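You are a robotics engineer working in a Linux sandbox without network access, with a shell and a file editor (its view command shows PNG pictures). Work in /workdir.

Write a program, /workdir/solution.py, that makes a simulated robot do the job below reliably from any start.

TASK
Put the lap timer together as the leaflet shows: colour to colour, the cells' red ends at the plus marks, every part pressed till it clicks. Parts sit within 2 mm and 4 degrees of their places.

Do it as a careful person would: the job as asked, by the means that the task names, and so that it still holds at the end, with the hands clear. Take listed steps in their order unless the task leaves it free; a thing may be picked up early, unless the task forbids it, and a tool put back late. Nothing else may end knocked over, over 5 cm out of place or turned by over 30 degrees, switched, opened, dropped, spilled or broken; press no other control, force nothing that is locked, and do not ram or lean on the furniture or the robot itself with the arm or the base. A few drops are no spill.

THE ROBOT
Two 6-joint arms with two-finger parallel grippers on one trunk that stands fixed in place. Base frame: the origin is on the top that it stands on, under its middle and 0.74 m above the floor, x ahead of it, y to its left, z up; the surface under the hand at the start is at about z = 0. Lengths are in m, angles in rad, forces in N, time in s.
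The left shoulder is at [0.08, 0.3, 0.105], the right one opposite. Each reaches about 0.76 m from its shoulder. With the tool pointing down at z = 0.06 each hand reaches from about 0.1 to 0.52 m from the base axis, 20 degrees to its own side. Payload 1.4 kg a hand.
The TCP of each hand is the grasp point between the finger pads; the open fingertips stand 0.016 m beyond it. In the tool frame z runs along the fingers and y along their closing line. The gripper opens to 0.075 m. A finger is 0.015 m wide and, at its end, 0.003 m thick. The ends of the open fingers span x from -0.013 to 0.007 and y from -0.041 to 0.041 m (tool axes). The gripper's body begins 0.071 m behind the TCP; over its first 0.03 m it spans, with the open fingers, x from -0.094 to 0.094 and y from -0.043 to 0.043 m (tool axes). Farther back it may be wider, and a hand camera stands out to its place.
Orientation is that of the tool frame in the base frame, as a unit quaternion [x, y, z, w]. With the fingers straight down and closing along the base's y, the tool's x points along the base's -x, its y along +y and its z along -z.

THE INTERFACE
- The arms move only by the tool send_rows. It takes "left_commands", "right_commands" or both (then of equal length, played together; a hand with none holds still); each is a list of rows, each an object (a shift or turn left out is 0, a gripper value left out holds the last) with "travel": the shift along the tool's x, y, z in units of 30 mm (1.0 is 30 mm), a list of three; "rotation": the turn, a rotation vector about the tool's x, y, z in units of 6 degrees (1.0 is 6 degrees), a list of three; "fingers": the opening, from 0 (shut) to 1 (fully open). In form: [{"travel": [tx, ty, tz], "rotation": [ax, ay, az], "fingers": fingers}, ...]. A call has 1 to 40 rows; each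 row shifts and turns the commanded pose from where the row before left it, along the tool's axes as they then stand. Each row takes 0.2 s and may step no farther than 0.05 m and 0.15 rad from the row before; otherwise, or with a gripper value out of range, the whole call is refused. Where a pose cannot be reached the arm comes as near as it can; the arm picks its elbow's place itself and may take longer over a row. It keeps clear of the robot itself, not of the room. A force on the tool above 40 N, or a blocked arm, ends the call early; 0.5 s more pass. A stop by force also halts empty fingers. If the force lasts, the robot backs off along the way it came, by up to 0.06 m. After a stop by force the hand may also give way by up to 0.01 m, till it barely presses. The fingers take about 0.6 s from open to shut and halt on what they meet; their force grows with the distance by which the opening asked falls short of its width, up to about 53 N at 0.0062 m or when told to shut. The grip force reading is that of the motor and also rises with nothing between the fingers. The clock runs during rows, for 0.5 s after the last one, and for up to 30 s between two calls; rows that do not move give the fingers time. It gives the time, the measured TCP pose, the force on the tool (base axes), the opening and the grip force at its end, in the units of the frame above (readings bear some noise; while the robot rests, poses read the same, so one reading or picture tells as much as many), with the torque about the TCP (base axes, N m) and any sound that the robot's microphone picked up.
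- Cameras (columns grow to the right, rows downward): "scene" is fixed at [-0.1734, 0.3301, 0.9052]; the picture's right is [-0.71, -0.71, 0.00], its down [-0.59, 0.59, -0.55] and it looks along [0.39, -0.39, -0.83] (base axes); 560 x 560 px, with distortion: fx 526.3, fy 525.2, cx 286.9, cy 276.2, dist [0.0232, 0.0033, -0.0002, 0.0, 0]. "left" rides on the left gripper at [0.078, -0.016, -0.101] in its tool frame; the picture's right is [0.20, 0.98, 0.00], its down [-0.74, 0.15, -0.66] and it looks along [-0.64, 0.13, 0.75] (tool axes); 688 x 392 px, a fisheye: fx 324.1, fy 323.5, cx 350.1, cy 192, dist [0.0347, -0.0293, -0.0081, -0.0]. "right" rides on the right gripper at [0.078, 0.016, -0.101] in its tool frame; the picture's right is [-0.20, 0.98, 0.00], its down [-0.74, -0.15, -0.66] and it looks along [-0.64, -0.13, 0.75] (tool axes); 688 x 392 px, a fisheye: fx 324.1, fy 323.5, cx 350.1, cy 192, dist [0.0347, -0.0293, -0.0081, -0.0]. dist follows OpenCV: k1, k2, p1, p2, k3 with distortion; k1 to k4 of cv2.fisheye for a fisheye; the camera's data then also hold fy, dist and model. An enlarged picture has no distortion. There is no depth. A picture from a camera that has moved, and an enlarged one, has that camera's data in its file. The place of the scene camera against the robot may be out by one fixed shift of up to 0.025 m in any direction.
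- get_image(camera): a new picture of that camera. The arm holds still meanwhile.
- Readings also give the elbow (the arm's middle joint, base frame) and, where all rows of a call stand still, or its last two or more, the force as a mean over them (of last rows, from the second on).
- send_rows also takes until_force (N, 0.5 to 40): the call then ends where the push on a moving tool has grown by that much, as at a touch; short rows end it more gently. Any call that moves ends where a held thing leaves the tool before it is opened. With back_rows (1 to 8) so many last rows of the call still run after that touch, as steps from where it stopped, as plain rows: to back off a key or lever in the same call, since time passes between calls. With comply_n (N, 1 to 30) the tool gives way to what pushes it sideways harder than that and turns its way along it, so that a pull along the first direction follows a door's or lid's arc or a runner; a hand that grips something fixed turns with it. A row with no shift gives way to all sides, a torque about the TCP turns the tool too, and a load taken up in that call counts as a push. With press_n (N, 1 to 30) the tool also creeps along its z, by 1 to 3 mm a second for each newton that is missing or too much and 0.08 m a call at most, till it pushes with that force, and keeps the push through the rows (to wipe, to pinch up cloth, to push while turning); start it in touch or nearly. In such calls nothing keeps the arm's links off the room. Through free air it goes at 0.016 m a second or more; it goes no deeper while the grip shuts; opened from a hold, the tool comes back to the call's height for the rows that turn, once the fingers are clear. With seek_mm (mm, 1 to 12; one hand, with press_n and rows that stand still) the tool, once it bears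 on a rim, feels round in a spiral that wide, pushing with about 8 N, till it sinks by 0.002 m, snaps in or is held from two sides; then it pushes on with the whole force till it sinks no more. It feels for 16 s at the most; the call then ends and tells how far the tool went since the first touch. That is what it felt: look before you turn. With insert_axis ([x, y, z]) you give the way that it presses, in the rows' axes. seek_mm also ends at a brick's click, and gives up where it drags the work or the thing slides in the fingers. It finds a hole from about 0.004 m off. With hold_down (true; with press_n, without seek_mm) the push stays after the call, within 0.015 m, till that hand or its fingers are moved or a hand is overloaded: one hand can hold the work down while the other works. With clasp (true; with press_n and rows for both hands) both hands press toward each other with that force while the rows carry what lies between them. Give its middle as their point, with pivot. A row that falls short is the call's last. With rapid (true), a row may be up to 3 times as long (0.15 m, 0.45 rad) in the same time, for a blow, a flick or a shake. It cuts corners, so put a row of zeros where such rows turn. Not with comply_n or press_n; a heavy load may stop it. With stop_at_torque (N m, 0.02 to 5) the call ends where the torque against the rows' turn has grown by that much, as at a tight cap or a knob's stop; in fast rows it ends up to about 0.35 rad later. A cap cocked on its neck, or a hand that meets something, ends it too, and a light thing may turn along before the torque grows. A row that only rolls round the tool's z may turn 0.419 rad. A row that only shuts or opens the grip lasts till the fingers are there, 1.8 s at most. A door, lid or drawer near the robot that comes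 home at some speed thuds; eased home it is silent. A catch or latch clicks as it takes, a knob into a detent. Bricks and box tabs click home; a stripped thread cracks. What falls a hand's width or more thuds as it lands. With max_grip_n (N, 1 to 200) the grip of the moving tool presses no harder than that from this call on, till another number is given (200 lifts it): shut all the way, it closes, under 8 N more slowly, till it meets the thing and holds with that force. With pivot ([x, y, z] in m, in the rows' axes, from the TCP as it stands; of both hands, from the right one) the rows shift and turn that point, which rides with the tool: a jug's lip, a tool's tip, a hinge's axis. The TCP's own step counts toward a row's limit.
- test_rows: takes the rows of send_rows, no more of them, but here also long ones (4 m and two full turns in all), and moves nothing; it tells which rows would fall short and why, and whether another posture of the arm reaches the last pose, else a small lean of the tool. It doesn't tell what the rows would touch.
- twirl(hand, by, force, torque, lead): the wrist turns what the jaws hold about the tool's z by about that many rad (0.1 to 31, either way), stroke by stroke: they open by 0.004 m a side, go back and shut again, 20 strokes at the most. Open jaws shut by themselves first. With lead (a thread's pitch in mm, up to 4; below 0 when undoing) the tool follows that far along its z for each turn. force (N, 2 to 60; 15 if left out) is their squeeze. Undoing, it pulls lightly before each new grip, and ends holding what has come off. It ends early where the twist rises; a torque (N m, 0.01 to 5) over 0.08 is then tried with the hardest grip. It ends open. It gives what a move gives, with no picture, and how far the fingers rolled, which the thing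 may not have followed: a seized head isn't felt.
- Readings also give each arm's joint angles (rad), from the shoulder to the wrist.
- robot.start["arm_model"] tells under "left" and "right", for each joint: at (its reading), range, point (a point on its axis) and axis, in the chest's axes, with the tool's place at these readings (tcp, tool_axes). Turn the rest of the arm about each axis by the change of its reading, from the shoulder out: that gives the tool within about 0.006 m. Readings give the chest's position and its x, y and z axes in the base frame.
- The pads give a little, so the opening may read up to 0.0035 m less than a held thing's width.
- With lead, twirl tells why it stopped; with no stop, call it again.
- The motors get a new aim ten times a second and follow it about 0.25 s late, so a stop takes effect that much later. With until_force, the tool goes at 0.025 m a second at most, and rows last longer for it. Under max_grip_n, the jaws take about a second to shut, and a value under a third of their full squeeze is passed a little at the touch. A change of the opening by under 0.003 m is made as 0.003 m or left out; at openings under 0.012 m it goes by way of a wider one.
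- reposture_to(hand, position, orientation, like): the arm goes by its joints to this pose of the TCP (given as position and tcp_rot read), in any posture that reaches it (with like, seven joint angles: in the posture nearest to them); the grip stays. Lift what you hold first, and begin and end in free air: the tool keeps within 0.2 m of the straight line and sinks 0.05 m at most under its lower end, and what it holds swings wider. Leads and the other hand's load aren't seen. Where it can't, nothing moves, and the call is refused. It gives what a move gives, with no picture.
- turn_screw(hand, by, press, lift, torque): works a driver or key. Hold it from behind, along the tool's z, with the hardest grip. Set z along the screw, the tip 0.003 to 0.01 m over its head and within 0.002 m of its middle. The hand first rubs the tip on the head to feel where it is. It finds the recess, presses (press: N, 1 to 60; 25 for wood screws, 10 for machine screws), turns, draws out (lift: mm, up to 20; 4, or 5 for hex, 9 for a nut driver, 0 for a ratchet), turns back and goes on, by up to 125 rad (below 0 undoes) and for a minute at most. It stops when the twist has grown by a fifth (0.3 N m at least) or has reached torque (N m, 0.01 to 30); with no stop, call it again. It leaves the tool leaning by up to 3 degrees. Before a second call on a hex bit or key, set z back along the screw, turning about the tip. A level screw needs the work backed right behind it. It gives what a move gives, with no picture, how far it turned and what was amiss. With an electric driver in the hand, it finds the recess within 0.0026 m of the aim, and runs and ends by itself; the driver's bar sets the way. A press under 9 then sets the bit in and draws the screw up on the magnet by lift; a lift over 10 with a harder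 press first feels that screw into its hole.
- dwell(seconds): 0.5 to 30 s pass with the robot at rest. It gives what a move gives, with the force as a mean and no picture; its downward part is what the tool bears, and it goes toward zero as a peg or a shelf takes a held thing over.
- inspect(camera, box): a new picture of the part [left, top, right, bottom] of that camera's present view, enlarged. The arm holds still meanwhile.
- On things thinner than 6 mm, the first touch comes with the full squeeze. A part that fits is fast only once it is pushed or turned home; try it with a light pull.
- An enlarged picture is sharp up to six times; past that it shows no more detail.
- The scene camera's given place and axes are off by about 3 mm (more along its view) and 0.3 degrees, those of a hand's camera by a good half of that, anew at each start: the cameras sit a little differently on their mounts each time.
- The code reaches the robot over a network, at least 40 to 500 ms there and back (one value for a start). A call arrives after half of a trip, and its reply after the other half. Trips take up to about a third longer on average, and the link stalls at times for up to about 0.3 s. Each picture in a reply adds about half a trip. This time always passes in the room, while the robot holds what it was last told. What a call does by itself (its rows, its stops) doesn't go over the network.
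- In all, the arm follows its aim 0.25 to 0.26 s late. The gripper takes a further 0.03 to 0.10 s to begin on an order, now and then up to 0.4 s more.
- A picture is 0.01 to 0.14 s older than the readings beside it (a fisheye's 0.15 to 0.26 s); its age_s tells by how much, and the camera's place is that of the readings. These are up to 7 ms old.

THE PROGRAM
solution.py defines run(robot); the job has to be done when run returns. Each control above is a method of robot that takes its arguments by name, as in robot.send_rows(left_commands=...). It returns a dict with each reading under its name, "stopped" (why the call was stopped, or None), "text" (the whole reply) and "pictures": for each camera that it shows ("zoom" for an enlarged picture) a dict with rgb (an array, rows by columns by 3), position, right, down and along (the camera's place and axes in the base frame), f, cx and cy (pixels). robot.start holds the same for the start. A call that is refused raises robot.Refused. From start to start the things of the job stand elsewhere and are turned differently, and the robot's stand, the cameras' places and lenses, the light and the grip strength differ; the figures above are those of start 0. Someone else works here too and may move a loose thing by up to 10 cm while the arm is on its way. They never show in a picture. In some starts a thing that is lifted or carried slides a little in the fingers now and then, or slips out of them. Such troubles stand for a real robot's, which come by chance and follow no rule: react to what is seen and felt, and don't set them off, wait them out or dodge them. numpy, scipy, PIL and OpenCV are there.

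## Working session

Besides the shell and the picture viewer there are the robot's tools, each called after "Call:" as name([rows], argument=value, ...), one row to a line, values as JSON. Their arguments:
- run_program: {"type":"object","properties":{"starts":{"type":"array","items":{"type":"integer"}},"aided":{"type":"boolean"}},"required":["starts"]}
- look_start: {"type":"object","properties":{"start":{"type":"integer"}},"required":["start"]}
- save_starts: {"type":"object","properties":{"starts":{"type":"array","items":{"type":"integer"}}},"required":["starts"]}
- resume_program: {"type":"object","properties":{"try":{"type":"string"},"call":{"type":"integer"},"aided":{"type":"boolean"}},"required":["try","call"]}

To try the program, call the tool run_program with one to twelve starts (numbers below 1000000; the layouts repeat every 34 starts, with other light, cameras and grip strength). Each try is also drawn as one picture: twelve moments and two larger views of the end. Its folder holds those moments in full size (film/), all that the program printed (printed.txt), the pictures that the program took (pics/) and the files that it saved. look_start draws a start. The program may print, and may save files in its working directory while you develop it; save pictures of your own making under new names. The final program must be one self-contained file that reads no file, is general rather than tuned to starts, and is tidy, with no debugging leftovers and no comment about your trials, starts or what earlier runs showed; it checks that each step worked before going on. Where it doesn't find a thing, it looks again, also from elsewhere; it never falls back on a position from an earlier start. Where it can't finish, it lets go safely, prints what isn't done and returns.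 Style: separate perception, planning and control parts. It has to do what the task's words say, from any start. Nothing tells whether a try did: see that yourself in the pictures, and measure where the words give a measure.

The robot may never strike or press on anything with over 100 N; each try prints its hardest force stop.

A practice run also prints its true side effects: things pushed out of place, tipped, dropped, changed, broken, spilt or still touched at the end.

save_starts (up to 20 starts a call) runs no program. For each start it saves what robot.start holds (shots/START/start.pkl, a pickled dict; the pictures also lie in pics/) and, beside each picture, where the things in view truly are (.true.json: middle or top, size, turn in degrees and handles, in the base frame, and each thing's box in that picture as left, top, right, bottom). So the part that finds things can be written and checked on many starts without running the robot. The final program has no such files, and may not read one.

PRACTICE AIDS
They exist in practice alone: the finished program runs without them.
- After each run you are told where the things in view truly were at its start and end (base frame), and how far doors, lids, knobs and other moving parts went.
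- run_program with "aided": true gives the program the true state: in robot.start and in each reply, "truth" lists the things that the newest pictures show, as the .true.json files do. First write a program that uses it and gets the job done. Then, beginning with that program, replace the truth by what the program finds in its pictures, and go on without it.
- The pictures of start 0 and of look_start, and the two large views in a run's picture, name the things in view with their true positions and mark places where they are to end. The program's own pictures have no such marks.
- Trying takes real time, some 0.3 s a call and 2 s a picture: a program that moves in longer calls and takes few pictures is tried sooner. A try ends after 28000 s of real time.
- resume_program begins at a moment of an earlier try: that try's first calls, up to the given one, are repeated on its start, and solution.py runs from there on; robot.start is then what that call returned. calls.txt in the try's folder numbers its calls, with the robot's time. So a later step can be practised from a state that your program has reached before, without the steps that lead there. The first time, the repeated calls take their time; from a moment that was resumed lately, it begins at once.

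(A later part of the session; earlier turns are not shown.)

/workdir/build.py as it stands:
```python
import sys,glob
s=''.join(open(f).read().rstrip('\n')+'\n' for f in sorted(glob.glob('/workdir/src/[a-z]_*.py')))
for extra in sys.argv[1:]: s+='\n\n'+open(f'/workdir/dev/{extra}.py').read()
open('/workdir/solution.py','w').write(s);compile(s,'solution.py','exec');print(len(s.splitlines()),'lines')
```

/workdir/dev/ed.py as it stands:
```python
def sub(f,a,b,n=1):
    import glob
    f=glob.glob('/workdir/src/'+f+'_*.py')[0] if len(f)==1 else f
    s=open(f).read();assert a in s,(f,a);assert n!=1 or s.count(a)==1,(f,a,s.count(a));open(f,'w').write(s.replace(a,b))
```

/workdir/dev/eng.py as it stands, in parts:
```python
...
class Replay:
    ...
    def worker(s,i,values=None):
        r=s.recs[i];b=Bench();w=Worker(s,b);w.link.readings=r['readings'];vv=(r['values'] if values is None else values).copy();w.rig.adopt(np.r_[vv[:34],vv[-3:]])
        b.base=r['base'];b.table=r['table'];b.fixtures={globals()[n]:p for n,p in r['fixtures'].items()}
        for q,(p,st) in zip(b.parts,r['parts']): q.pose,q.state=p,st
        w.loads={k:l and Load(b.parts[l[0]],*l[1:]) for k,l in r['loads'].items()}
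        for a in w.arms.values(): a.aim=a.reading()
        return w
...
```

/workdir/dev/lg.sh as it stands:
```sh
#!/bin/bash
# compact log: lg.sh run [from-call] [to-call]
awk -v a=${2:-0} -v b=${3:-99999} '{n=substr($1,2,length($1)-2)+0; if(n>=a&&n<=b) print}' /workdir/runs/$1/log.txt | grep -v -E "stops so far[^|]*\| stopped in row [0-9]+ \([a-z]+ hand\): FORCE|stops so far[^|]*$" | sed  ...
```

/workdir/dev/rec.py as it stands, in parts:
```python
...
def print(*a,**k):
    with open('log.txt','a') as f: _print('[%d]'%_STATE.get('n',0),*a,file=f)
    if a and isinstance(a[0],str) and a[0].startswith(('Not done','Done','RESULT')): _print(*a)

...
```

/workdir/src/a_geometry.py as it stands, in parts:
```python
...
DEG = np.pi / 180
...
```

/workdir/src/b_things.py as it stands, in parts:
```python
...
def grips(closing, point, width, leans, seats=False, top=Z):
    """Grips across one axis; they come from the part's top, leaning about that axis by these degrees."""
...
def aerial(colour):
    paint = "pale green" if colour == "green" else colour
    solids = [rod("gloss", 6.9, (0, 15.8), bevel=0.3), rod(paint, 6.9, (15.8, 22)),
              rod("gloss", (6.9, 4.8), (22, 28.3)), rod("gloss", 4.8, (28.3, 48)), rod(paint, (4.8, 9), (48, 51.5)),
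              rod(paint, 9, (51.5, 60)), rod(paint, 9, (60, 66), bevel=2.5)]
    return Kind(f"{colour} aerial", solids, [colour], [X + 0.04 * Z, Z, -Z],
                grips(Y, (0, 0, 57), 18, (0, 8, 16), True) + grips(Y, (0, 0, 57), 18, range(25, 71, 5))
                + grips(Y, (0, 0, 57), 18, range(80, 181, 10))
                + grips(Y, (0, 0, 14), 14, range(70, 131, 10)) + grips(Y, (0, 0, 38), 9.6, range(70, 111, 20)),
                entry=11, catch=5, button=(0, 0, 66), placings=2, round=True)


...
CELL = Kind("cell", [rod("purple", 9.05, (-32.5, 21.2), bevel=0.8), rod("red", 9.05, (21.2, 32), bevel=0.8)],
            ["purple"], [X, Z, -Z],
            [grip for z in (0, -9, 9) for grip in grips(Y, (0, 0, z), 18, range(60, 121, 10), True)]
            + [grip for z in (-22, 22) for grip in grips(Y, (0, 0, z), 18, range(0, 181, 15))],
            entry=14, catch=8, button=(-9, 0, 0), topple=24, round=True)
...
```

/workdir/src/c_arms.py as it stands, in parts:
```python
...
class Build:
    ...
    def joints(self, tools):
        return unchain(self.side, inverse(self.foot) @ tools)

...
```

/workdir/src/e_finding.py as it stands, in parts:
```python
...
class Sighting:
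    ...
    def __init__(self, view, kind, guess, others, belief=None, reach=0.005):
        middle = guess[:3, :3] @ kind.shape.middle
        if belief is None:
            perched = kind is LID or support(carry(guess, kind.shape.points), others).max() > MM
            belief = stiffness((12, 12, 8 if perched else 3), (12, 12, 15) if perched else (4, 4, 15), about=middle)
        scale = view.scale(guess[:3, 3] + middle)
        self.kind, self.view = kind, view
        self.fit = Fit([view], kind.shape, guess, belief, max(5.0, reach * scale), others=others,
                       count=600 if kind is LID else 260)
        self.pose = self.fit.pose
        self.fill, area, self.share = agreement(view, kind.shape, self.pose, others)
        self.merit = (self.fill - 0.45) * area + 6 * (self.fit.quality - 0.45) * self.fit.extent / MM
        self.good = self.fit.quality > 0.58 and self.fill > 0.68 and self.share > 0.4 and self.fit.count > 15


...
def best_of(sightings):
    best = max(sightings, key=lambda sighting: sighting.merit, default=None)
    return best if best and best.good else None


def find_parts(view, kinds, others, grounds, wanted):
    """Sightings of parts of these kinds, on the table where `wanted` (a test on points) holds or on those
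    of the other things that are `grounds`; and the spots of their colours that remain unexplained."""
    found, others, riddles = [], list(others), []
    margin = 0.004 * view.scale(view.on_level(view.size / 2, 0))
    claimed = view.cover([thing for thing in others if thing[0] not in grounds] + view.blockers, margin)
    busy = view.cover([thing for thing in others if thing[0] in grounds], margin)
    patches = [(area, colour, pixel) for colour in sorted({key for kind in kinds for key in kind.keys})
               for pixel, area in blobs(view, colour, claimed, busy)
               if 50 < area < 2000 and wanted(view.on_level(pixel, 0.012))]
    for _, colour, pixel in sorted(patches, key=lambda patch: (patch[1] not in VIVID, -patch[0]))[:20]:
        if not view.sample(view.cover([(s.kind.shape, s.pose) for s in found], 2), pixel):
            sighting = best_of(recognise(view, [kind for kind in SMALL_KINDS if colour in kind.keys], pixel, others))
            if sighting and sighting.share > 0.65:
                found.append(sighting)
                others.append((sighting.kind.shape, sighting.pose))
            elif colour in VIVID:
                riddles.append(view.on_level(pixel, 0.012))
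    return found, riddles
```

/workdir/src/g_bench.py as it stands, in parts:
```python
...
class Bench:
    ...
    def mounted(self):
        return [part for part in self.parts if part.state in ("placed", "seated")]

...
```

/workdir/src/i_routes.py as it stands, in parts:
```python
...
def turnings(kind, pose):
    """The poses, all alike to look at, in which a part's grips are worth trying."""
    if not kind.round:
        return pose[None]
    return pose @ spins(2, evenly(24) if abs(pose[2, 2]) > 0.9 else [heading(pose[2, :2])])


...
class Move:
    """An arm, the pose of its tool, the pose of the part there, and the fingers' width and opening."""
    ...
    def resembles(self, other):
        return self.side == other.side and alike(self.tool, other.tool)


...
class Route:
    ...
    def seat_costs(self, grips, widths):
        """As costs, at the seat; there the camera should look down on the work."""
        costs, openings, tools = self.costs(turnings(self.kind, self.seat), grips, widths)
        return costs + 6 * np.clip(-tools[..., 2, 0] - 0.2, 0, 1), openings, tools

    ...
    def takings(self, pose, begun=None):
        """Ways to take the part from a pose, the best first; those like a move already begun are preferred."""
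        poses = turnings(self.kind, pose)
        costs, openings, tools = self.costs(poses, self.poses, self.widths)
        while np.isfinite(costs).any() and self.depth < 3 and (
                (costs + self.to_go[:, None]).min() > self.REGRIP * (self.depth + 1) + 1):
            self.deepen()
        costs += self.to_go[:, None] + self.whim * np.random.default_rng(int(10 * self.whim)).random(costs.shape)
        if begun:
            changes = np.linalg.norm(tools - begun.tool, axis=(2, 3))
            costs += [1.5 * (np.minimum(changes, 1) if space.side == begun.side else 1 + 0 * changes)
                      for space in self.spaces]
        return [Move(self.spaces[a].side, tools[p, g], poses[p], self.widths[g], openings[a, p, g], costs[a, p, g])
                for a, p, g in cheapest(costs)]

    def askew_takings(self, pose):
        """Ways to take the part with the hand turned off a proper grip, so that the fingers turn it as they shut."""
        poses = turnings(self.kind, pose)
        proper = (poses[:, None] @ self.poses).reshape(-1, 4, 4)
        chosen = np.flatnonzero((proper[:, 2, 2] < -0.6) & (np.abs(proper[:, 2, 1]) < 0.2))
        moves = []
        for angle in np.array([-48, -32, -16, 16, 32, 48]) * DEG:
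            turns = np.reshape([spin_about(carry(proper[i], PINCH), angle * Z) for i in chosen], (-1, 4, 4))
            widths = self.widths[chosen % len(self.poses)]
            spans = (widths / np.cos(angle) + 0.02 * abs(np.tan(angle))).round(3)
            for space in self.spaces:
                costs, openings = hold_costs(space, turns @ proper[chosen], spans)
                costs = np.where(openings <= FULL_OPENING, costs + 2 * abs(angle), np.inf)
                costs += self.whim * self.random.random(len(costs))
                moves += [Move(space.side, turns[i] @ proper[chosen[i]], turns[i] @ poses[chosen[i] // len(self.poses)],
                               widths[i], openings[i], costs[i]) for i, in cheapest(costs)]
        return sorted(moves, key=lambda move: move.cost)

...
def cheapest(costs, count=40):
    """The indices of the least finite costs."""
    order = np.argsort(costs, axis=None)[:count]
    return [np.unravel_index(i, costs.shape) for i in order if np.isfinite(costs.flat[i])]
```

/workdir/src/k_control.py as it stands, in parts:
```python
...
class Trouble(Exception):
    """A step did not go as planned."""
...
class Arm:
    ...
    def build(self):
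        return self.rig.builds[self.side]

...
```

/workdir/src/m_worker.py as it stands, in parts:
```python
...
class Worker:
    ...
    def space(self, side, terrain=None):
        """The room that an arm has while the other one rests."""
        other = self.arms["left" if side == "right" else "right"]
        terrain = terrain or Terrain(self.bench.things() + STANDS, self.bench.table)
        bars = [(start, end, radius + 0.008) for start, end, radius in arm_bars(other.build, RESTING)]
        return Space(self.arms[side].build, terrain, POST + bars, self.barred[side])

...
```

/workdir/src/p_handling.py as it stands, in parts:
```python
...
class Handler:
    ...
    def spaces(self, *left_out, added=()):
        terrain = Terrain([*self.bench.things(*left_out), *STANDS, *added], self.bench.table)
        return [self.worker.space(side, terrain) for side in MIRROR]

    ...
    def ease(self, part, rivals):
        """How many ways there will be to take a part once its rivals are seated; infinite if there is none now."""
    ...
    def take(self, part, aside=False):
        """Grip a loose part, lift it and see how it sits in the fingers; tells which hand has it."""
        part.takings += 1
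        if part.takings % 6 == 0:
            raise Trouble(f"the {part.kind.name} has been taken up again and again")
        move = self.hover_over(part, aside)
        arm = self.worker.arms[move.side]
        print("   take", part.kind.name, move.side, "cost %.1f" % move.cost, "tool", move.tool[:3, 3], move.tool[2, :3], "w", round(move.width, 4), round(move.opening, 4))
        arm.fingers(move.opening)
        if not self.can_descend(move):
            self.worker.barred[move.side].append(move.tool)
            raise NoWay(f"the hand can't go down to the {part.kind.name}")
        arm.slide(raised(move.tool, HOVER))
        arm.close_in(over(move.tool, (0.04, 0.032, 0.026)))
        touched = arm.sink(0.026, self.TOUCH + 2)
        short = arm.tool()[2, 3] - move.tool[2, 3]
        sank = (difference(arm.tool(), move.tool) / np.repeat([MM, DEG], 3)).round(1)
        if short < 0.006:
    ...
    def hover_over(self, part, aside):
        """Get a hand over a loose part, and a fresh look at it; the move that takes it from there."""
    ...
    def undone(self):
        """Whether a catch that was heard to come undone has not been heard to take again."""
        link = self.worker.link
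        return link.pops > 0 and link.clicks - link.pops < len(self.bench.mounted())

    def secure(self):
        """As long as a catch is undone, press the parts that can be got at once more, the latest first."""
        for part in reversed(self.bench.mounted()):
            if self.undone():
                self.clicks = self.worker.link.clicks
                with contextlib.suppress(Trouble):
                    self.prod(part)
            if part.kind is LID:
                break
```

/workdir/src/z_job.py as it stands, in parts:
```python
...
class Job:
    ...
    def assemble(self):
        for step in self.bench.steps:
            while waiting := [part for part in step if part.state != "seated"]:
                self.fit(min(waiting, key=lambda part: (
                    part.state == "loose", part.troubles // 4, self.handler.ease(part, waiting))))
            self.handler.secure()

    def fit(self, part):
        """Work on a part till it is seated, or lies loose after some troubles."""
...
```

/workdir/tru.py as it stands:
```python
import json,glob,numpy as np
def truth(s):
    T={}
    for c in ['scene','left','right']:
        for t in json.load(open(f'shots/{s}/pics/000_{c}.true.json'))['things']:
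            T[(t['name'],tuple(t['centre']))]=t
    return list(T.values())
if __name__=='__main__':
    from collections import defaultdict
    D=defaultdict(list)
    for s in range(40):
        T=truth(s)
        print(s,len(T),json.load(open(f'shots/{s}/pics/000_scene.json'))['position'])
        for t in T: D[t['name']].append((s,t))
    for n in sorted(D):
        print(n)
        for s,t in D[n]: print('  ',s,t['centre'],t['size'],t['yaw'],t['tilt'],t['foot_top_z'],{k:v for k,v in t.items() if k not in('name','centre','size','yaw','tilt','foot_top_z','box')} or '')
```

```bash
cd /workdir; cat > /tmp/e1.py <<'EOF'
exec(open('/workdir/dev/ed.py').read())
sub('i', '''        return [Move(self.spaces[a].side, tools[p, g], poses[p], self.widths[g], openings[a, p, g], costs[a, p, g])
                for a, p, g in cheapest(costs)]

    def askew_takings(self, pose):''', '''        return [Move(self.spaces[a].side, tools[p, g], poses[p], self.widths[g], openings[a, p, g], costs[a, p, g])
                for a, p, g in cheapest(costs)] or self.askew_takings(pose, begun)

    def askew_takings(self, pose, begun):''')
sub('i', '''        for angle in np.array([-48, -32, -16, 16, 32, 48]) * DEG:
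''', '''        for angle in np.array([-16, 16, -32, 32, -48, 48][:6 if self.kind.round else 4]) * DEG:
''')
sub('i', '''        return sorted(moves, key=lambda move: move.cost)''', '''        return sorted(moves, key=lambda move: move.cost - 1.5 * bool(begun and move.resembles(begun)))''')
sub('i', '''        """As costs, at the seat; there the camera should look down on the work."""
        costs, openings, tools = self.costs(turnings(self.kind, self.seat), grips, widths)
        return costs + 6 * np.clip(-tools[..., 2, 0] - 0.2, 0, 1), openings, tools''',
'''        """As costs, at the seat; there the camera should look down on the work, and the joints have play to spare."""
        costs, openings, tools = self.costs(turnings(self.kind, self.seat), grips, widths)
        slack = [space.build.slack(space.build.joints(tools.reshape(-1, 4, 4))) for space in self.spaces]
        costs += 4 * np.clip(1 - np.reshape(slack, costs.shape) / (0.25 if self.kind is CELL else 0.12), 0, 1)
        return costs + 6 * np.clip(-tools[..., 2, 0] - 0.2, 0, 1), openings, tools''')
sub('b', '''                + grips(Y, (0, 0, 14), 14, range(70, 131, 10)) + grips(Y, (0, 0, 38), 9.6, range(70, 111, 20)),''',
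 '''                + grips(Y, (0, 0, 14), 14, range(70, 131, 10)),''')
sub('e', '''        self.good = self.fit.quality > 0.58 and self.fill > 0.68 and self.share > 0.4 and self.fit.count > 15
''', '''        self.fair = (self.fit.quality > 0.45 and self.fill > 0.68 and self.fit.quality + self.fill > 1.26
                     and self.share > 0.4 and self.fit.count > 15)
        self.good = self.fair and self.fit.quality > 0.58
''')
sub('e', '''    best = max(sightings, key=lambda sighting: sighting.merit, default=None)
    return best if best and best.good else None''', '''    best = max(sightings, key=lambda sighting: sighting.merit, default=None)
    return best if best and best.fair else None''')
sub('e', '''            if sighting and sighting.share > 0.65:''', '''            if sighting and sighting.good and sighting.share > 0.65:''')
EOF
python /tmp/e1.py; cat src/c_arms.py | sed -n 1,116p; cat dev/t8.py
```

```text
# ======================================================================================
# The robot's own build
# ======================================================================================

MIRROR = {"left": -1, "right": 1}
UPPER_ARM, FOREARM, WRIST, MOTOR, FOREARM_BEND, MOTOR_BEND = 0.264, 0.2522, 0.0739, 0.066, -0.2403, -1.74
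SHOULDER, WRIST_TO_TCP = np.array([0.02, 0, 0.105]), np.array([0.044, 0, 0.1664])
LOWEST = np.array([-2.583, -1.536, 0.035, -1.536, 0.035, -2.059])
HIGHEST = np.array([3.019, 2.059, 3.054, 1.536, 3.107, 2.059])
RESTING = np.array([0, -0.85, 1.97, 1.1, np.pi / 2, 0])
FULL_OPENING = 0.075


def foot_of(side):
    return np.array([0.06, -0.3 * MIRROR[side], 0])


def chain(side, joints):
    """In the axes of the arm's foot: shoulder, elbow, forearm's end, wrist and its motor, and the tool's pose."""
    q = np.moveaxis(joints, -1, 0)
    mirror, swing = MIRROR[side], spins(2, MIRROR[side] * q[0])
    slopes = np.stack([q[1], q[1] + q[2] + FOREARM_BEND, q[1] + q[2] + q[3], q[1] + q[2] + q[3] + MOTOR_BEND], -1)
    steps = np.stack([np.sin(slopes), 0 * slopes, np.cos(slopes)], -1) * [[UPPER_ARM], [FOREARM], [WRIST], [MOTOR]]
    knuckles = SHOULDER + np.concatenate([0 * steps[..., :1, :], np.cumsum(steps, -2)], -2)
    knuckles = knuckles @ np.swapaxes(swing[..., :3, :3], -1, -2)
    tool = swing @ spins(1, slopes[..., 2]) @ spins(0, mirror * (q[4] - np.pi / 2)) @ spins(2, mirror * q[5])
    tool[..., :3, 3] = knuckles[..., 3, :] + tool[..., :3, :3] @ WRIST_TO_TCP
    return knuckles, tool


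def unchain(side, tools):
    """The joint angles for tool poses given in the axes of the arm's foot; NaN where out of reach."""
    wrist = carry(tools, -WRIST_TO_TCP)
    swing = np.arctan2(wrist[..., 1], wrist[..., 0])
    local = spins(2, -swing) @ tools
    slope = np.arctan2(local[..., 0, 2], local[..., 2, 2]) % (2 * np.pi)
    out = np.hypot(wrist[..., 0], wrist[..., 1]) - SHOULDER[0] - WRIST * np.sin(slope)
    up = wrist[..., 2] - SHOULDER[2] - WRIST * np.cos(slope)
    cosine = (out ** 2 + up ** 2 - UPPER_ARM ** 2 - FOREARM ** 2) / (2 * UPPER_ARM * FOREARM)
    bend = np.where(np.abs(cosine) < 1, np.arccos(np.clip(cosine, -1, 1)), np.nan)
    lift = np.arctan2(out, up) - np.arctan2(FOREARM * np.sin(bend), UPPER_ARM + FOREARM * cosine)
    mirror, elbow = MIRROR[side], bend - FOREARM_BEND
    return np.stack([mirror * swing, lift, elbow, slope - lift - elbow,
                     np.pi / 2 - mirror * np.arcsin(np.clip(local[..., 1, 2], -1, 1)),
                     mirror * np.arctan2(local[..., 1, 0], local[..., 1, 1])], -1)


class Build:
    """An arm as it truly stands: the pose of its foot, and by how much its joints' readings are off."""

    def __init__(self, side, foot, offsets):
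        self.side, self.foot, self.offsets = side, foot, offsets

    def joints(self, tools):
        return unchain(self.side, inverse(self.foot) @ tools)

    def tool(self, joints):
        return self.foot @ chain(self.side, joints)[1]

    def knuckles(self, joints):
        return carry(self.foot, chain(self.side, joints)[0])

    def true_pose(self, reading):
        return self.tool(unchain(self.side, shift(-foot_of(self.side)) @ reading) + self.offsets)

    def reading(self, tools):
        return shift(foot_of(self.side)) @ chain(self.side, self.joints(tools) - self.offsets)[1]

    def slack(self, joints):
        """How far the joints are from the ends of their ranges, from a straight elbow and from a wrist
        right over the shoulder; negative when out of reach."""
        low, high = LOWEST + np.maximum(self.offsets, 0), HIGHEST + np.minimum(self.offsets, 0)
        room = np.minimum(joints - low, high - joints)
        room[..., 2] -= 0.3
        wrist = chain(self.side, joints * [0, 1, 1, 1, 1, 1])[0][..., 3, :]
        return np.nan_to_num(np.minimum(room.min(-1), 5 * (wrist[..., 0] - 0.045)), nan=-1.0)


@functools.cache
def gripper_shape(opening):
    """The fingers as their own camera sees them."""
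    half = opening / MM / 2
    outline = [(7.3, 16.3, 3.3), (-3.3, 16.3, 3.3), (8.5, -8, 8.5), (-25, -8, 8.5)]
    root = [(8.5, -8, 8.5), (-25, -8, 8.5), (10, -56, 26), (-70, -56, 26)]
    solids = [Solid("any", [(x, side * (half + k * thick), z) for x, z, thick in piece for k in (0, 1)], traced=False)
              for side in (-1, 1) for piece in (outline, root)]
    reach = max(43, half + 26)
    return Shape(solids + [block("any", (-96, 10), (-reach, reach), (-90, -54), traced=False)])


def bar(start, end, radius):
    """A shape and its pose that stand for a round bar between two points."""
    axis = end - start
    return (Shape([rod("any", radius / MM, (-radius / MM, (length(axis) + radius) / MM), traced=False)]),
            pose_of(frame_from(axis, X + 0.3 * Y), start))


def arm_bars(build, joints):
    """The arm's links and its hand as bars: start, end and radius."""
    shoulder, elbow, forearm_end, wrist, motor = build.knuckles(joints)
    hand = [((-44, 0, -166), (-44, 0, -90), 45), ((0, 0, -112), (92, 16 * MIRROR[build.side], -112), 22),
            ((-44, -35, -72), (-44, 35, -72), 58), ((-10, -40, -20), (-10, 40, -20), 38)]
    return ([(foot_of(build.side), shoulder, 0.046), (shoulder, elbow, 0.045), (elbow, forearm_end, 0.05),
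             (forearm_end, wrist, 0.05), (wrist, motor, 0.038)]
            + [(*carry(build.tool(joints), np.array([a, b]) * MM), radius * MM) for a, b, radius in hand])


def stands(height):
    """The foot of the camera's post, and the plates of the arms as blocks of this height (mm)."""
    plate = Shape([block("any", (-37, 37), (-104, 104), (0, height), traced=False)])
    socket = Shape([rod("any", 52, (0, 44), traced=False), rod("any", 37, (44, 82), traced=False)])
    return [(socket, np.eye(4))] + [(plate, shift(foot_of(side))) for side in MIRROR]


POST = [(0 * Z, 0.06 * Z, 0.036), (np.array([0.01, 0, 0.06]), np.array([-0.133, 0, 0.47]), 0.024)]
PLATES, STANDS = stands(4), stands(62)  # as they look, and the room over them that no hand may enter
exec(open('/workdir/dev/eng.py').read());exec(open('/workdir/dev/lay.py').read())
for s in eval(sys.argv[1]):
    b=true_bench(s)
    if b is None: print(s,'no base');continue
    w=Worker(FakeRobot(s),b);t0=time.process_time();out=[]
    for step in b.steps:
        for p in step:
            seat=b.base@p.seat
            if p.pose is not None:
                ter=Terrain(b.things(p)+STANDS,b.table);r=Route([w.space(k,ter) for k in MIRROR],b,p,seat);m=r.takings(p.pose)
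                nm=''.join(x[0] for x in p.kind.name.split())
                out.append('%s:%s'%(nm,'%s%.1f'%(m[0].side[0],m[0].cost) if m else 'NONE%s(%d)'%(p.pose[:2,3].round(2),np.isfinite(r.to_go).sum())))
            p.pose,p.state=seat,'seated'
    print(s,b.base[:2,3].round(2),'%.0fs'%(time.process_time()-t0),' '.join(out),flush=True)
```

```bash
cd /workdir; cat > /tmp/e2.py <<'EOF'
exec(open('/workdir/dev/ed.py').read())
sub('p', '''        part.takings += 1
        if part.takings % 6 == 0:
            raise Trouble(f"the {part.kind.name} has been taken up again and again")
        move = self.hover_over(part, aside)
''', '''        move = self.hover_over(part, aside)
        part.takings += 1
        if part.takings % 6 == 0:
            raise Trouble(f"the {part.kind.name} has been taken up again and again")
''')
sub('p', '''    def secure(self):
        """As long as a catch is undone, press the parts that can be got at once more, the latest first."""
        for part in reversed(self.bench.mounted()):
            if self.undone():''', '''    def secure(self, parts):
        """As long as a catch is undone, press those of the parts once more that can be got at, the last one first."""
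        for part in reversed(parts):
            if part.state == "seated" and self.undone():''')
sub('z', '''                self.fit(min(waiting, key=lambda part: (
                    part.state == "loose", part.troubles // 4, self.handler.ease(part, waiting))))
            self.handler.secure()
''', '''                part = min(waiting, key=lambda p: (p.state == "loose", p.troubles // 4, self.handler.ease(p, waiting)))
                pops = self.worker.link.pops
                self.fit(part)
                if self.worker.link.pops > pops:
                    self.handler.secure([part])
            self.handler.secure(self.bench.mounted())
''')
EOF
python /tmp/e2.py; python build.py x_common xj; (timeout 570 python dev/t8.py "range(0,12)" > /tmp/t8a.txt &  timeout 570 python dev/t8.py "range(12,24)" > /tmp/t8b.txt; wait); cat /tmp/t8a.txt /tmp/t8b.txt
```

```text
2580 lines
0 [ 0.3  -0.17] 15s rr:l6.9 yr:r6.4 gr:l7.9 br:l4.0 c:r4.0 c:r0.0 p:r4.3 l:r0.1 ra:r4.2 ya:r4.6 ga:l6.2 ba:r3.3 k:r0.0
1 [0.25 0.08] 13s rr:l8.0 yr:r6.3 gr:l7.0 br:l4.3 c:l1.0 c:r0.0 p:r4.2 l:r0.1 ra:l4.0 ya:l5.9 ga:l5.8 ba:l4.4 k:r0.0
2 [0.3  0.03] 13s rr:l7.2 yr:l7.0 gr:l4.3 br:l6.2 c:l0.0 p:r4.0 l:r0.1 ra:l5.6 ga:l4.0 ba:l4.0 k:r0.0
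3 [ 0.25 -0.17] 17s rr:l4.2 yr:l4.5 gr:l6.2 br:r6.2 c:r0.2 c:r0.0 p:r4.1 l:r0.1 ra:r5.9 ya:l5.7 ga:r5.9 ba:l4.1 k:r0.0
4 [0.3  0.13] 15s rr:l4.4 yr:l6.5 gr:l6.6 br:l7.0 c:l0.0 c:r2.2 p:r6.8 l:r3.0 ra:l6.3 ya:l6.7 ga:l4.0 ba:l3.7 k:r0.2
5 [ 0.3  -0.17] 16s rr:r3.9 yr:l4.5 gr:l7.3 br:l4.3 c:r0.0 c:r0.0 p:r6.0 l:r2.9 ra:r4.3 ya:l4.1 ga:r5.7 ba:r4.7 k:r0.0
6 no base
7 [0.3  0.13] 14s rr:l7.0 yr:l6.5 gr:l7.7 br:l4.8 c:r2.5 c:l0.0 p:r4.0 l:r3.2 ra:l4.8 ya:l3.8 ga:l3.3 ba:l3.6 k:r0.2
8 [ 0.3  -0.17] 14s rr:l7.7 yr:r4.0 gr:l4.0 br:l4.0 c:r1.0 c:r0.0 p:r4.3 l:r0.0 ra:r5.8 ya:r4.1 ga:r1.0 ba:r3.8 k:r0.0
9 [0.3  0.03] 14s rr:l7.0 yr:l6.8 gr:l4.7 br:l4.1 c:r2.5 c:l0.0 p:r4.2 l:r0.1 ra:l4.7 ya:l3.9 ga:l5.8 ba:l4.5 k:r0.0
10 [ 0.25 -0.22] 15s rr:l7.0 yr:l6.5 gr:r4.4 br:r4.3 c:r0.0 c:r0.0 p:r6.7 l:r1.1 ra:l6.6 ya:l3.6 ga:l5.9 ba:l4.0
11 [ 0.25 -0.12] 15s rr:r4.8 yr:l4.7 gr:l7.5 br:l3.9 c:r3.4 p:r6.9 l:r2.5 ra:r6.7 ya:r3.7 ga:r4.3 ba:r2.1 k:r0.0
12 [ 0.3  -0.07] 16s rr:l6.9 yr:l7.0 gr:l7.4 br:r3.8 c:r0.1 c:r0.0 p:l4.4 l:r0.0 ra:l3.4 ya:r4.6 ga:l6.3 ba:r4.6 k:r0.0
13 [0.3  0.13] 13s rr:l4.0 yr:l4.5 gr:l6.8 br:l6.4 c:l0.1 c:r0.0 p:l4.1 l:r3.3 ra:l6.6 ya:l4.7 ga:l3.6 ba:l3.4 k:r0.2
14 [ 0.3  -0.17] 20s rr:r6.1 yr:r6.4 gr:r4.2 br:r6.0 c:r0.6 c:r0.0 p:r7.1 l:r2.7 ra:l4.3 ya:r3.5 ga:r6.7 ba:r3.9 k:r0.0
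15 [0.3  0.13] 11s rr:l6.7 yr:l6.5 gr:l6.5 br:l4.4 c:l0.1 c:r0.1 l:r3.6 ra:l4.7 ya:l6.4 ga:l5.9 ba:l3.9 k:r0.2
16 [0.3  0.13] 13s yr:l4.2 gr:l7.1 br:l7.0 c:r2.9 c:r0.8 p:r7.2 l:r2.3 ra:l3.6 ya:l5.6 ga:l3.3 ba:l4.1 k:l0.0
17 [0.3  0.13] 12s rr:l7.1 yr:l4.2 gr:l4.1 br:l5.1 c:l0.0 c:l0.0 p:r7.1 l:r1.1 ra:l4.1 ya:l6.4 ga:l6.6 ba:l3.3 k:l0.0
18 [0.3  0.13] 13s rr:l3.9 yr:l4.7 gr:l3.9 br:r3.9 c:l0.0 c:l0.7 p:l4.0 l:r1.1 ra:l3.8 ya:l3.6 ga:l6.9 ba:l4.3
19 [0.3  0.03] 12s rr:l6.8 gr:l3.8 br:l7.1 c:l0.2 c:r0.2 p:r6.4 l:r2.6 ra:r7.3 ya:l6.3 ga:l3.6 ba:r6.0 k:r0.0
20 [0.3  0.03] 14s rr:l6.4 yr:l4.3 gr:l6.9 br:l4.6 c:l0.2 c:r2.2 p:r7.5 l:r2.5 ra:l6.4 ya:l6.4 ga:l4.2 ba:l4.0 k:r0.1
21 [ 0.3  -0.07] 15s rr:l6.6 yr:l4.1 gr:l6.3 c:r3.0 c:NONE[ 0.24 -0.27](32) p:l3.9 l:r0.0 ra:r4.5 ya:l6.9 ga:l5.5 ba:r5.9 k:r0.0
22 [ 0.3  -0.12] 14s rr:l7.0 yr:l6.6 gr:l4.1 br:r4.4 c:r0.8 c:r0.0 p:r6.3 l:r1.9 ra:r6.4 ya:l4.2 ga:l5.6 ba:r3.3 k:r0.0
23 [0.3  0.03] 13s rr:l4.3 yr:r5.7 gr:l4.3 br:l4.2 c:r2.8 c:r0.0 p:r6.4 l:r0.1 ra:l5.7 ya:l3.9 ga:l6.0 ba:r6.7 k:r0.0
```

```bash
cd /workdir; ls runs | tail -8; W=200 dev/lg.sh 022_start11 590 800 | grep -v "send_rows\|test_rows" | head -120
```

```text
020_start8
021_start0
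021_start1
021_start2
022_start1
022_start11
022_start20
022_start8
[592] examine processor [473, 473, 584, 421, 215, 212, 158, 582, 221, 219, 433, 395, 215, 213, 580] q0.58 f0.96 [2.1 2.5 0.2 2.8 0.4 1.2]
[592] take processor left cost 4.0 tool [0.13 0.051 0.023] [0.483 0.045 -0.875] w 0.036 0.05
[600] sank False [-0.4 -0.2 -0.5 0.1 -0.1 -0.1] width 0.0353
[602] in hand 711 687 q0.70 f0.92 [1.2 -0.4 -0.6 0.2 4.6 -0.]
[602] == processor held t 1094 cpu 260
[605] set down left cost 6.4 tool [0.127 0.048 0.023] [0.342 0. -0.94] up [-1. 0. 0.]
[608] == processor loose t 1105 cpu 262
[612] examine processor [603, 603, 513, 630, 310, 475, 214, 589, 217, 210, 486, 502, 221, 212, 662] q0.65 f0.96 [-0.9 3.2 -0. 2.5 0.2 -1.1]
[612] take processor left cost 4.0 tool [0.128 0.051 0.023] [0.484 0.04 -0.874] w 0.036 0.05
[620] sank False [0.6 0.4 -0.2 0. 0.3 -0.] width 0.0353
[622] in hand 723 689 q0.69 f0.93 [-0.1 0. 0.3 0.7 5. 0.1]
[622] == processor held t 1125 cpu 269
[625] set down left cost 6.4 tool [0.127 0.048 0.025] [0.342 0. -0.94] up [-1. 0. 0.]
[628] == processor loose t 1136 cpu 271
[632] examine processor [512, 512, 602, 461, 213, 208, 181, 647, 214, 206, 471, 461, 216, 204, 602] q0.63 f0.96 [-0. 2.1 0.1 3.3 0.5 1.9]
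[632] take processor left cost 4.0 tool [0.128 0.051 0.023] [0.48 0.054 -0.875] w 0.036 0.05
[640] sank False [0.7 -0.8 0.5 0. -0.3 -0.] width 0.0353
[642] in hand 678 515 q0.67 f0.92 [0. -0.3 -0.3 -0. 4.8 0.1]
[642] == processor held t 1157 cpu 278
[645] set down left cost 6.4 tool [0.127 0.048 0.025] [0.342 0. -0.94] up [-1. 0. 0.]
[648] == processor loose t 1168 cpu 281
[648] Trouble: the processor has been taken up again and again
[648] == processor loose t 1168 cpu 281
[652] examine processor [481, 481, 601, 485, 232, 219, 463, 548, 183, 194, 392, 485, 223, 207, 632] q0.63 f0.96 [1.7 4.8 -0.1 2.4 0.6 0.4]
[652] take processor left cost 4.3 tool [0.13 0.053 0.023] [0.49 0.041 -0.871] w 0.036 0.05
[660] sank False [-0.2 0.1 -0.9 0.2 0. 0.1] width 0.035
[662] in hand 686 683 q0.67 f0.92 [1.5 -0.5 -0.6 -0.1 5. -0.2]
[662] == processor held t 1189 cpu 289
[665] set down left cost 6.6 tool [0.127 0.05 0.023] [0.342 0. -0.94] up [-1. 0. 0.]
[668] == processor loose t 1201 cpu 291
[674] examine processor [633, 633, 637, 506, 204, 198, 324, 668, 201, 201, 504, 512, 196, 200, 663] q0.66 f0.96 [-2.4 -0.6 0.8 -1.8 0.4 1.1]
[674] take processor right cost 4.2 tool [0.126 0.05 0.022] [0.506 -0.032 -0.862] w 0.036 0.05
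[682] sank False [0.7 0.6 0.8 0. -0. -0.1] width 0.0353
[684] in hand 606 564 q0.59 f0.93 [0.8 -1. -1.2 -0.2 4.1 -0.4]
[684] == processor held t 1229 cpu 299
[687] set down right cost 6.6 tool [0.127 0.05 0.023] [0.342 0. -0.94] up [-1. 0. 0.]
[690] == processor loose t 1241 cpu 302
[694] examine processor [573, 573, 464, 573, 171, 505, 119, 586, 172, 179, 476, 494, 238, 234, 644] q0.65 f0.96 [-0.1 -0.3 1.5 -2.5 2.8 -1.1]
[694] take processor right cost 4.5 tool [0.128 0.05 0.022] [0.541 -0.044 -0.84] w 0.036 0.05
[702] sank False [0.1 -0.4 0.2 0.5 0. 0.1] width 0.0353
[704] in hand 558 514 q0.55 f0.96 [-1.4 -1.3 -0.1 -0.2 -8. 0.9]
[704] == processor held t 1262 cpu 313
[707] set down right cost 3.0 tool [0.13 0.045 0.022] [-0.643 0. -0.766] up [0. 0. 1.]
[710] == processor loose t 1281 cpu 316
[714] examine processor [918, 918, 917, 919, 43, 25, 467, 938, 236, 238, 714, 936, 236, 238, 716] q0.86 f0.98 [-1.1 0.3 4. 1.3 -0.2 0.5]
[714] take processor right cost 0.3 tool [0.129 0.053 0.027] [-0.022 -0.003 -1.] w 0.036 0.05
[722] sank False [-0.1 0.1 0.4 0.1 -0.2 -0.3] width 0.035
[724] in hand 575 523 q0.71 f0.82 [0.6 0.2 -1.8 -0.5 -0. -0.1]
[724] == processor held t 1300 cpu 321
[727] seat processor right cost 0.0 tool [0.214 -0.117 0.041] [0.003 -0.01 -1.] w 0.036 0.05
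[728] in hand 744 744 q0.76 f0.93 [0.6 -0.3 -1. -0.2 -0.1 -0.1]
[729] timer 0.63 514 [0.3 0.4 -0.6 -0.2 -0.3 -0.] [0.09 0.11 0.17 0.14 0.28 0.08]
[729] off by [-0. -1.2 2.7 0.7 0.7 0.1]
[733] above [-0.1 0.4 7.7 -0.2 0. -0.1]
[734] touch [-0.6 -0.3 3.4 -0.2 0. -0.3] False
[736] seek [-0.3 0.6 2.3 -1.8 -0.3 -0.8] False
[737] press 10 [-0.2 -0.2 3.3 -1.9 -0.3 -0.7] False
[738] press 16 [-0.1 -0.4 3.3 -1.8 -0.4 -0.7] False
[739] press 22 [-0.3 -0.3 3.2 -1.7 -0.5 -0.5] False
[741] == processor placed t 1336 cpu 323
[746] timer 0.54 832 [0.3 -0.1 -0.3 0.2 0.5 -0.1] [0.17 0.08 0.22 0.15 0.23 0.07]
[750] prod touch [0.9 -1.9 0.6 0.3 0.2 -0.3] True
[751] == lid loose t 1350 cpu 324
[755] examine lid [19394, 19394] q0.97 f0.98 [0.4 1.1 0.2 -0.2 0. -0.]
[755] take lid right cost 2.5 tool [0.417 -0.443 0.051] [-0.007 -0.004 -1.] w 0.013 0.027
[763] sank False [0.1 0.3 -0.5 -0. -0.1 0.2] width 0.0133
[765] in hand 16636 16550 q0.95 f0.98 [0.2 -0.4 0.4 -0.1 0.1 -0.2]
[765] == lid held t 1368 cpu 326
[768] set down right cost 2.5 tool [0.38 -0.417 0.05] [-0.002 -0.001 -1.] up [0. 0. 1.]
[771] == lid loose t 1382 cpu 327
[775] examine lid [19268, 19251] q0.98 f0.99 [-0.5 -1.5 0.5 -0.4 -0.1 -0.5]
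[775] found [] lost ['knob']
[775] take lid right cost 0.0 tool [0.379 -0.423 0.051] [-0.007 0.002 -1.] w 0.013 0.027
[783] sank False [0.4 -1.6 0.8 0.2 0.1 -0.] width 0.0133
[785] in hand 15913 15913 q0.95 f0.99 [-0.6 -1. 0.7 0.1 -0.2 0.]
[785] == lid held t 1403 cpu 329
[789] timer 0.44 577 [-1.7 3.4 -2.7 0. 0.2 0.2] [0.65 0.4 1.17 0.43 0.52 0.26]
[792] seat lid right cost 0.0 tool [0.247 -0.116 0.064] [0.006 0.001 -1.] w 0.013 0.027
[793] in hand 15377 15310 q0.94 f0.97 [-1. 0.7 3.9 -0.3 -0.8 -0.2]
[793] off by [1.1 -2.2 28.4 0.6 0.4 0.1]
[794] off by [-0.7 0.4 0.1 0.1 -0.1 -0.2]
[798] above [-0.3 -1.3 22.4 0.2 -0.1 -0.1]
[799] touch [-0.6 -1.8 20.9 0.2 -0.1 -0.1] False
```

```bash
cd /workdir; python -c "
from tru import truth
t=truth(21)
for k,v in (t.items() if isinstance(t,dict) else enumerate(t)): print(k,v)
" | cut -c1-200 | head -40
```

```text
0 {'name': 'red receiver', 'centre': [0.452, 0.254, 0.011], 'size': [0.022, 0.034, 0.042], 'yaw': 36.0, 'tilt': 90, 'foot_top_z': [0.0, 0.022]}
1 {'name': 'yellow receiver', 'centre': [0.296, 0.222, 0.011], 'size': [0.022, 0.034, 0.042], 'yaw': -153.0, 'tilt': 90, 'foot_top_z': [0.0, 0.022]}
2 {'name': 'green receiver', 'centre': [0.109, 0.081, 0.011], 'size': [0.022, 0.034, 0.042], 'yaw': 113.0, 'tilt': 90, 'foot_top_z': [0.0, 0.022]}
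3 {'name': 'purple cell', 'centre': [0.151, -0.251, 0.009], 'size': [0.065, 0.018, 0.018], 'yaw': 13.0, 'tilt': 0, 'foot_top_z': [0.0, 0.018]}
4 {'name': 'purple cell', 'centre': [0.239, -0.266, 0.013], 'size': [0.065, 0.018, 0.018], 'yaw': 180.0, 'tilt': 146, 'foot_top_z': [0.0, 0.026], 'box': [314, -167, 369, -110]}
5 {'name': 'processor module', 'centre': [0.178, 0.001, 0.014], 'size': [0.028, 0.036, 0.04], 'yaw': 83.0, 'tilt': 90, 'foot_top_z': [0.0, 0.028]}
6 {'name': 'grey timer lid', 'centre': [0.396, -0.307, 0.024], 'size': [0.21, 0.132, 0.048], 'yaw': -85.0, 'tilt': 0, 'foot_top_z': [0.0, 0.048], 'box': [148, -53, 495, 187]}
7 {'name': 'red stub aerial', 'centre': [0.291, 0.15, 0.008], 'size': [0.018, 0.018, 0.066], 'yaw': -154.0, 'tilt': 88, 'foot_top_z': [-0.004, 0.02]}
8 {'name': 'yellow stub aerial', 'centre': [0.48, 0.146, 0.008], 'size': [0.018, 0.018, 0.066], 'yaw': -133.0, 'tilt': 88, 'foot_top_z': [-0.004, 0.02], 'box': [678, 85, 707, 138]}
9 {'name': 'green stub aerial', 'centre': [0.289, 0.33, 0.008], 'size': [0.018, 0.018, 0.066], 'yaw': -137.0, 'tilt': 88, 'foot_top_z': [-0.004, 0.02]}
10 {'name': 'blue stub aerial', 'centre': [0.463, -0.164, 0.008], 'size': [0.018, 0.018, 0.066], 'yaw': 173.0, 'tilt': 88, 'foot_top_z': [-0.002, 0.019], 'box': [496, 74, 537, 155]}
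11 {'name': 'orange menu knob', 'centre': [0.287, -0.42, 0.008], 'size': [0.022, 0.022, 0.016], 'yaw': 20.0, 'tilt': 0, 'foot_top_z': [0.0, 0.016], 'box': [123, -39, 171, 5]}
12 {'name': 'peg block', 'centre': [0.38, 0.185, 0.011], 'size': [0.21, 0.04, 0.022], 'yaw': -90.0, 'tilt': 0, 'foot_top_z': [0.0, 0.022], 'box': [677, 31, 691, 57]}
13 {'name': 'cell rest', 'centre': [0.26, -0.259, 0.004], 'size': [0.08, 0.092, 0.008], 'yaw': -91.0, 'tilt': 0, 'foot_top_z': [0.0, 0.008], 'box': [252, -163, 445, -51]}
14 {'name': 'timer base', 'centre': [0.3, -0.07, 0.016], 'size': [0.21, 0.132, 0.031], 'yaw': -90.0, 'tilt': 0, 'foot_top_z': [0.0, 0.031], 'box': [446, -158, 696, 77]}
15 {'name': 'leaflet', 'centre': [0.61, -0.05, 0.133], 'size': [0.42, 0.193, 0.265], 'yaw': -90.0, 'tilt': 0, 'foot_top_z': [0.0, 0.265], 'box': [394, 87, 707, 494]}
```

```bash
cd /workdir; cat dev/sh.py; python dev/sh.py 022_start11 789 s900; grep -h "timer" runs/022_start*/log.txt | awk '{print $2,$3,$4}' | sort -k2 -n | head -20; for s in 1 8 11 20; do W=160 dev/lg.sh 022_start$s | grep -B3 -A12 "seat lid" | grep -v "send_rows\|test_rows"; echo; done
```

```text
# show recorded views with the recorded state drawn: sh.py run n1 n2 ... [size]
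exec(open('/workdir/dev/eng.py').read())
args=sys.argv[1:];size=600;plain='plain' in args;args=[a for a in args if a!='plain']
if args[-1].startswith('s'): size=int(args.pop()[1:])
ims=[];R=None
for a in args:
    if 'start' in a: R=Replay(a);continue
    i=R.find(int(a));[R.view(j) for j in range(max(0,i-8),i)];w=R.worker(i);v=R.view(i,w=w);s=size/v.size[0];im=canvas(v,s)
    if not plain:
        for sh,p in w.bench.things(): draw(im,v,sh,p,s,others=[t for t in w.bench.things() if t[0] is not sh])
        for k,l in w.loads.items():
            if l: draw(im,v,l.part.kind.shape,w.arms[k].tool()@l.in_hand,s)
    ims.append(label(im,a+' '+v.name))
n=min(len(ims),max(1,1900//size));ims+=[ims[0]*0]*(-len(ims)%n)
cv2.imwrite('/workdir/v/sh.png',np.vstack([np.hstack(ims[k:k+n]) for k in range(0,len(ims),n)]))
timer 0.44 577
timer 0.45 587
timer 0.54 832
timer 0.56 597
timer 0.61 539
timer 0.62 533
timer 0.62 579
timer 0.63 511
timer 0.63 514
timer 0.63 515
timer 0.63 577
timer 0.63 618
timer 0.63 650
timer 0.64 556
timer 0.65 520
timer 0.65 614
timer 0.65 680
timer 0.66 515
timer 0.66 522
timer 0.67 449

[424] in hand 15290 15290 q0.95 f0.98 [0.4 -0.2 -0.4 0.1 0.1 0.]
[424] == lid held t 763 cpu 158
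[428] timer 0.45 587 [-0.5 0.2 -0.5 0.2 -0.3 -0.] [0.64 0.42 1.15 0.4 0.53 0.24]
[431] seat lid right cost 0.0 tool [0.3 -0.172 0.062] [0.005 -0.004 -1.] w 0.013 0.027
[432] in hand 15380 15380 q0.94 f0.98 [-0.3 0.4 0. -0. -0.1 0.]
[432] off by [-1.4 0. 30.1 -0.2 0.3 -0.1]
[433] off by [0.1 0.2 1.4 -0. 0.2 -0.2]
[437] above [-0.4 -1. 21.7 -0.2 0.3 0.]
[438] touch [0.3 -0.5 1.6 0. -0.1 0.3] False
[439] press 10 [0.8 -0.5 0.1 -0. -0.3 0.3] True
[441] == green aerial loose t 785 cpu 161
[445] examine green aerial [400, 395, -531, 401, -269, 402, -243] q0.60 f0.77 None
[446] Trouble: the green aerial is not where it was seen
[446] == green aerial loose t 794 cpu 166
[449] found [('green aerial', [473.0, -100.0, 9.0])] lost []

[785] in hand 15913 15913 q0.95 f0.99 [-0.6 -1. 0.7 0.1 -0.2 0.]
[785] == lid held t 1403 cpu 329
[789] timer 0.44 577 [-1.7 3.4 -2.7 0. 0.2 0.2] [0.65 0.4 1.17 0.43 0.52 0.26]
[792] seat lid right cost 0.0 tool [0.247 -0.116 0.064] [0.006 0.001 -1.] w 0.013 0.027
[793] in hand 15377 15310 q0.94 f0.97 [-1. 0.7 3.9 -0.3 -0.8 -0.2]
[793] off by [1.1 -2.2 28.4 0.6 0.4 0.1]
[794] off by [-0.7 0.4 0.1 0.1 -0.1 -0.2]
[798] above [-0.3 -1.3 22.4 0.2 -0.1 -0.1]
[799] touch [-0.6 -1.8 20.9 0.2 -0.1 -0.1] False
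[801] seek [-1.2 0.1 3.8 0.2 -1.8 0.8] False
[802] press 10 [-0.3 -2. 3.6 -0.4 -2.3 0.7] False
[803] press 16 [-0.1 -2. 2.5 -0.3 -2.5 0.7] True
[810] timer 0.91 583 [0.3 0.5 1.1 0.1 0.2 0.5] [0.06 0.09 0.12 0.12 0.14 0.05]

[539] in hand 17207 17164 q0.93 f0.99 [1.4 0.6 -0.1 -0.2 -0.1 -0.1]
[539] == lid held t 966 cpu 194
[544] timer 0.79 159 [-2.3 1.4 0.1 0.2 0.1 0.1] [0.86 0.32 0.84 0.39 0.92 0.43]
[547] seat lid right cost 0.0 tool [0.302 0.031 0.061] [-0.174 0.003 -0.985] w 0.013 0.027
[548] in hand 16925 16925 q0.95 f0.98 [0.9 -0.3 -0. 0. 0.3 0.1]
[548] off by [2.8 -2.2 29.1 -0.5 -0.3 -0.1]
[549] off by [0.5 -0.1 28. -0.1 0.4 0.]
[550] off by [-0.5 0. 0.9 0.1 0.1 0.1]
[554] above [-0.9 0.1 21.8 -0.1 -0.1 0.1]
[555] touch [-0.1 -0.3 1.9 -0.3 -0.4 0.1] False
[556] press 10 [-0.2 -0.4 1.7 -0.1 -0.4 0.1] False
[557] press 16 [0.4 -0.4 -0.1 -0.2 -0.5 0.1] True
[559] == red aerial loose t 995 cpu 196
[564] examine red aerial [1105, 1105, 1108, 1102, -93, -282, -235] q0.92 f0.84 [-0.6 -1.2 -0.3 -0. -0. -0.4]
[564] take red aerial left cost 6.5 tool [0.492 0.386 0.02] [-0.049 0. -0.999] w 0.018 0.032
```

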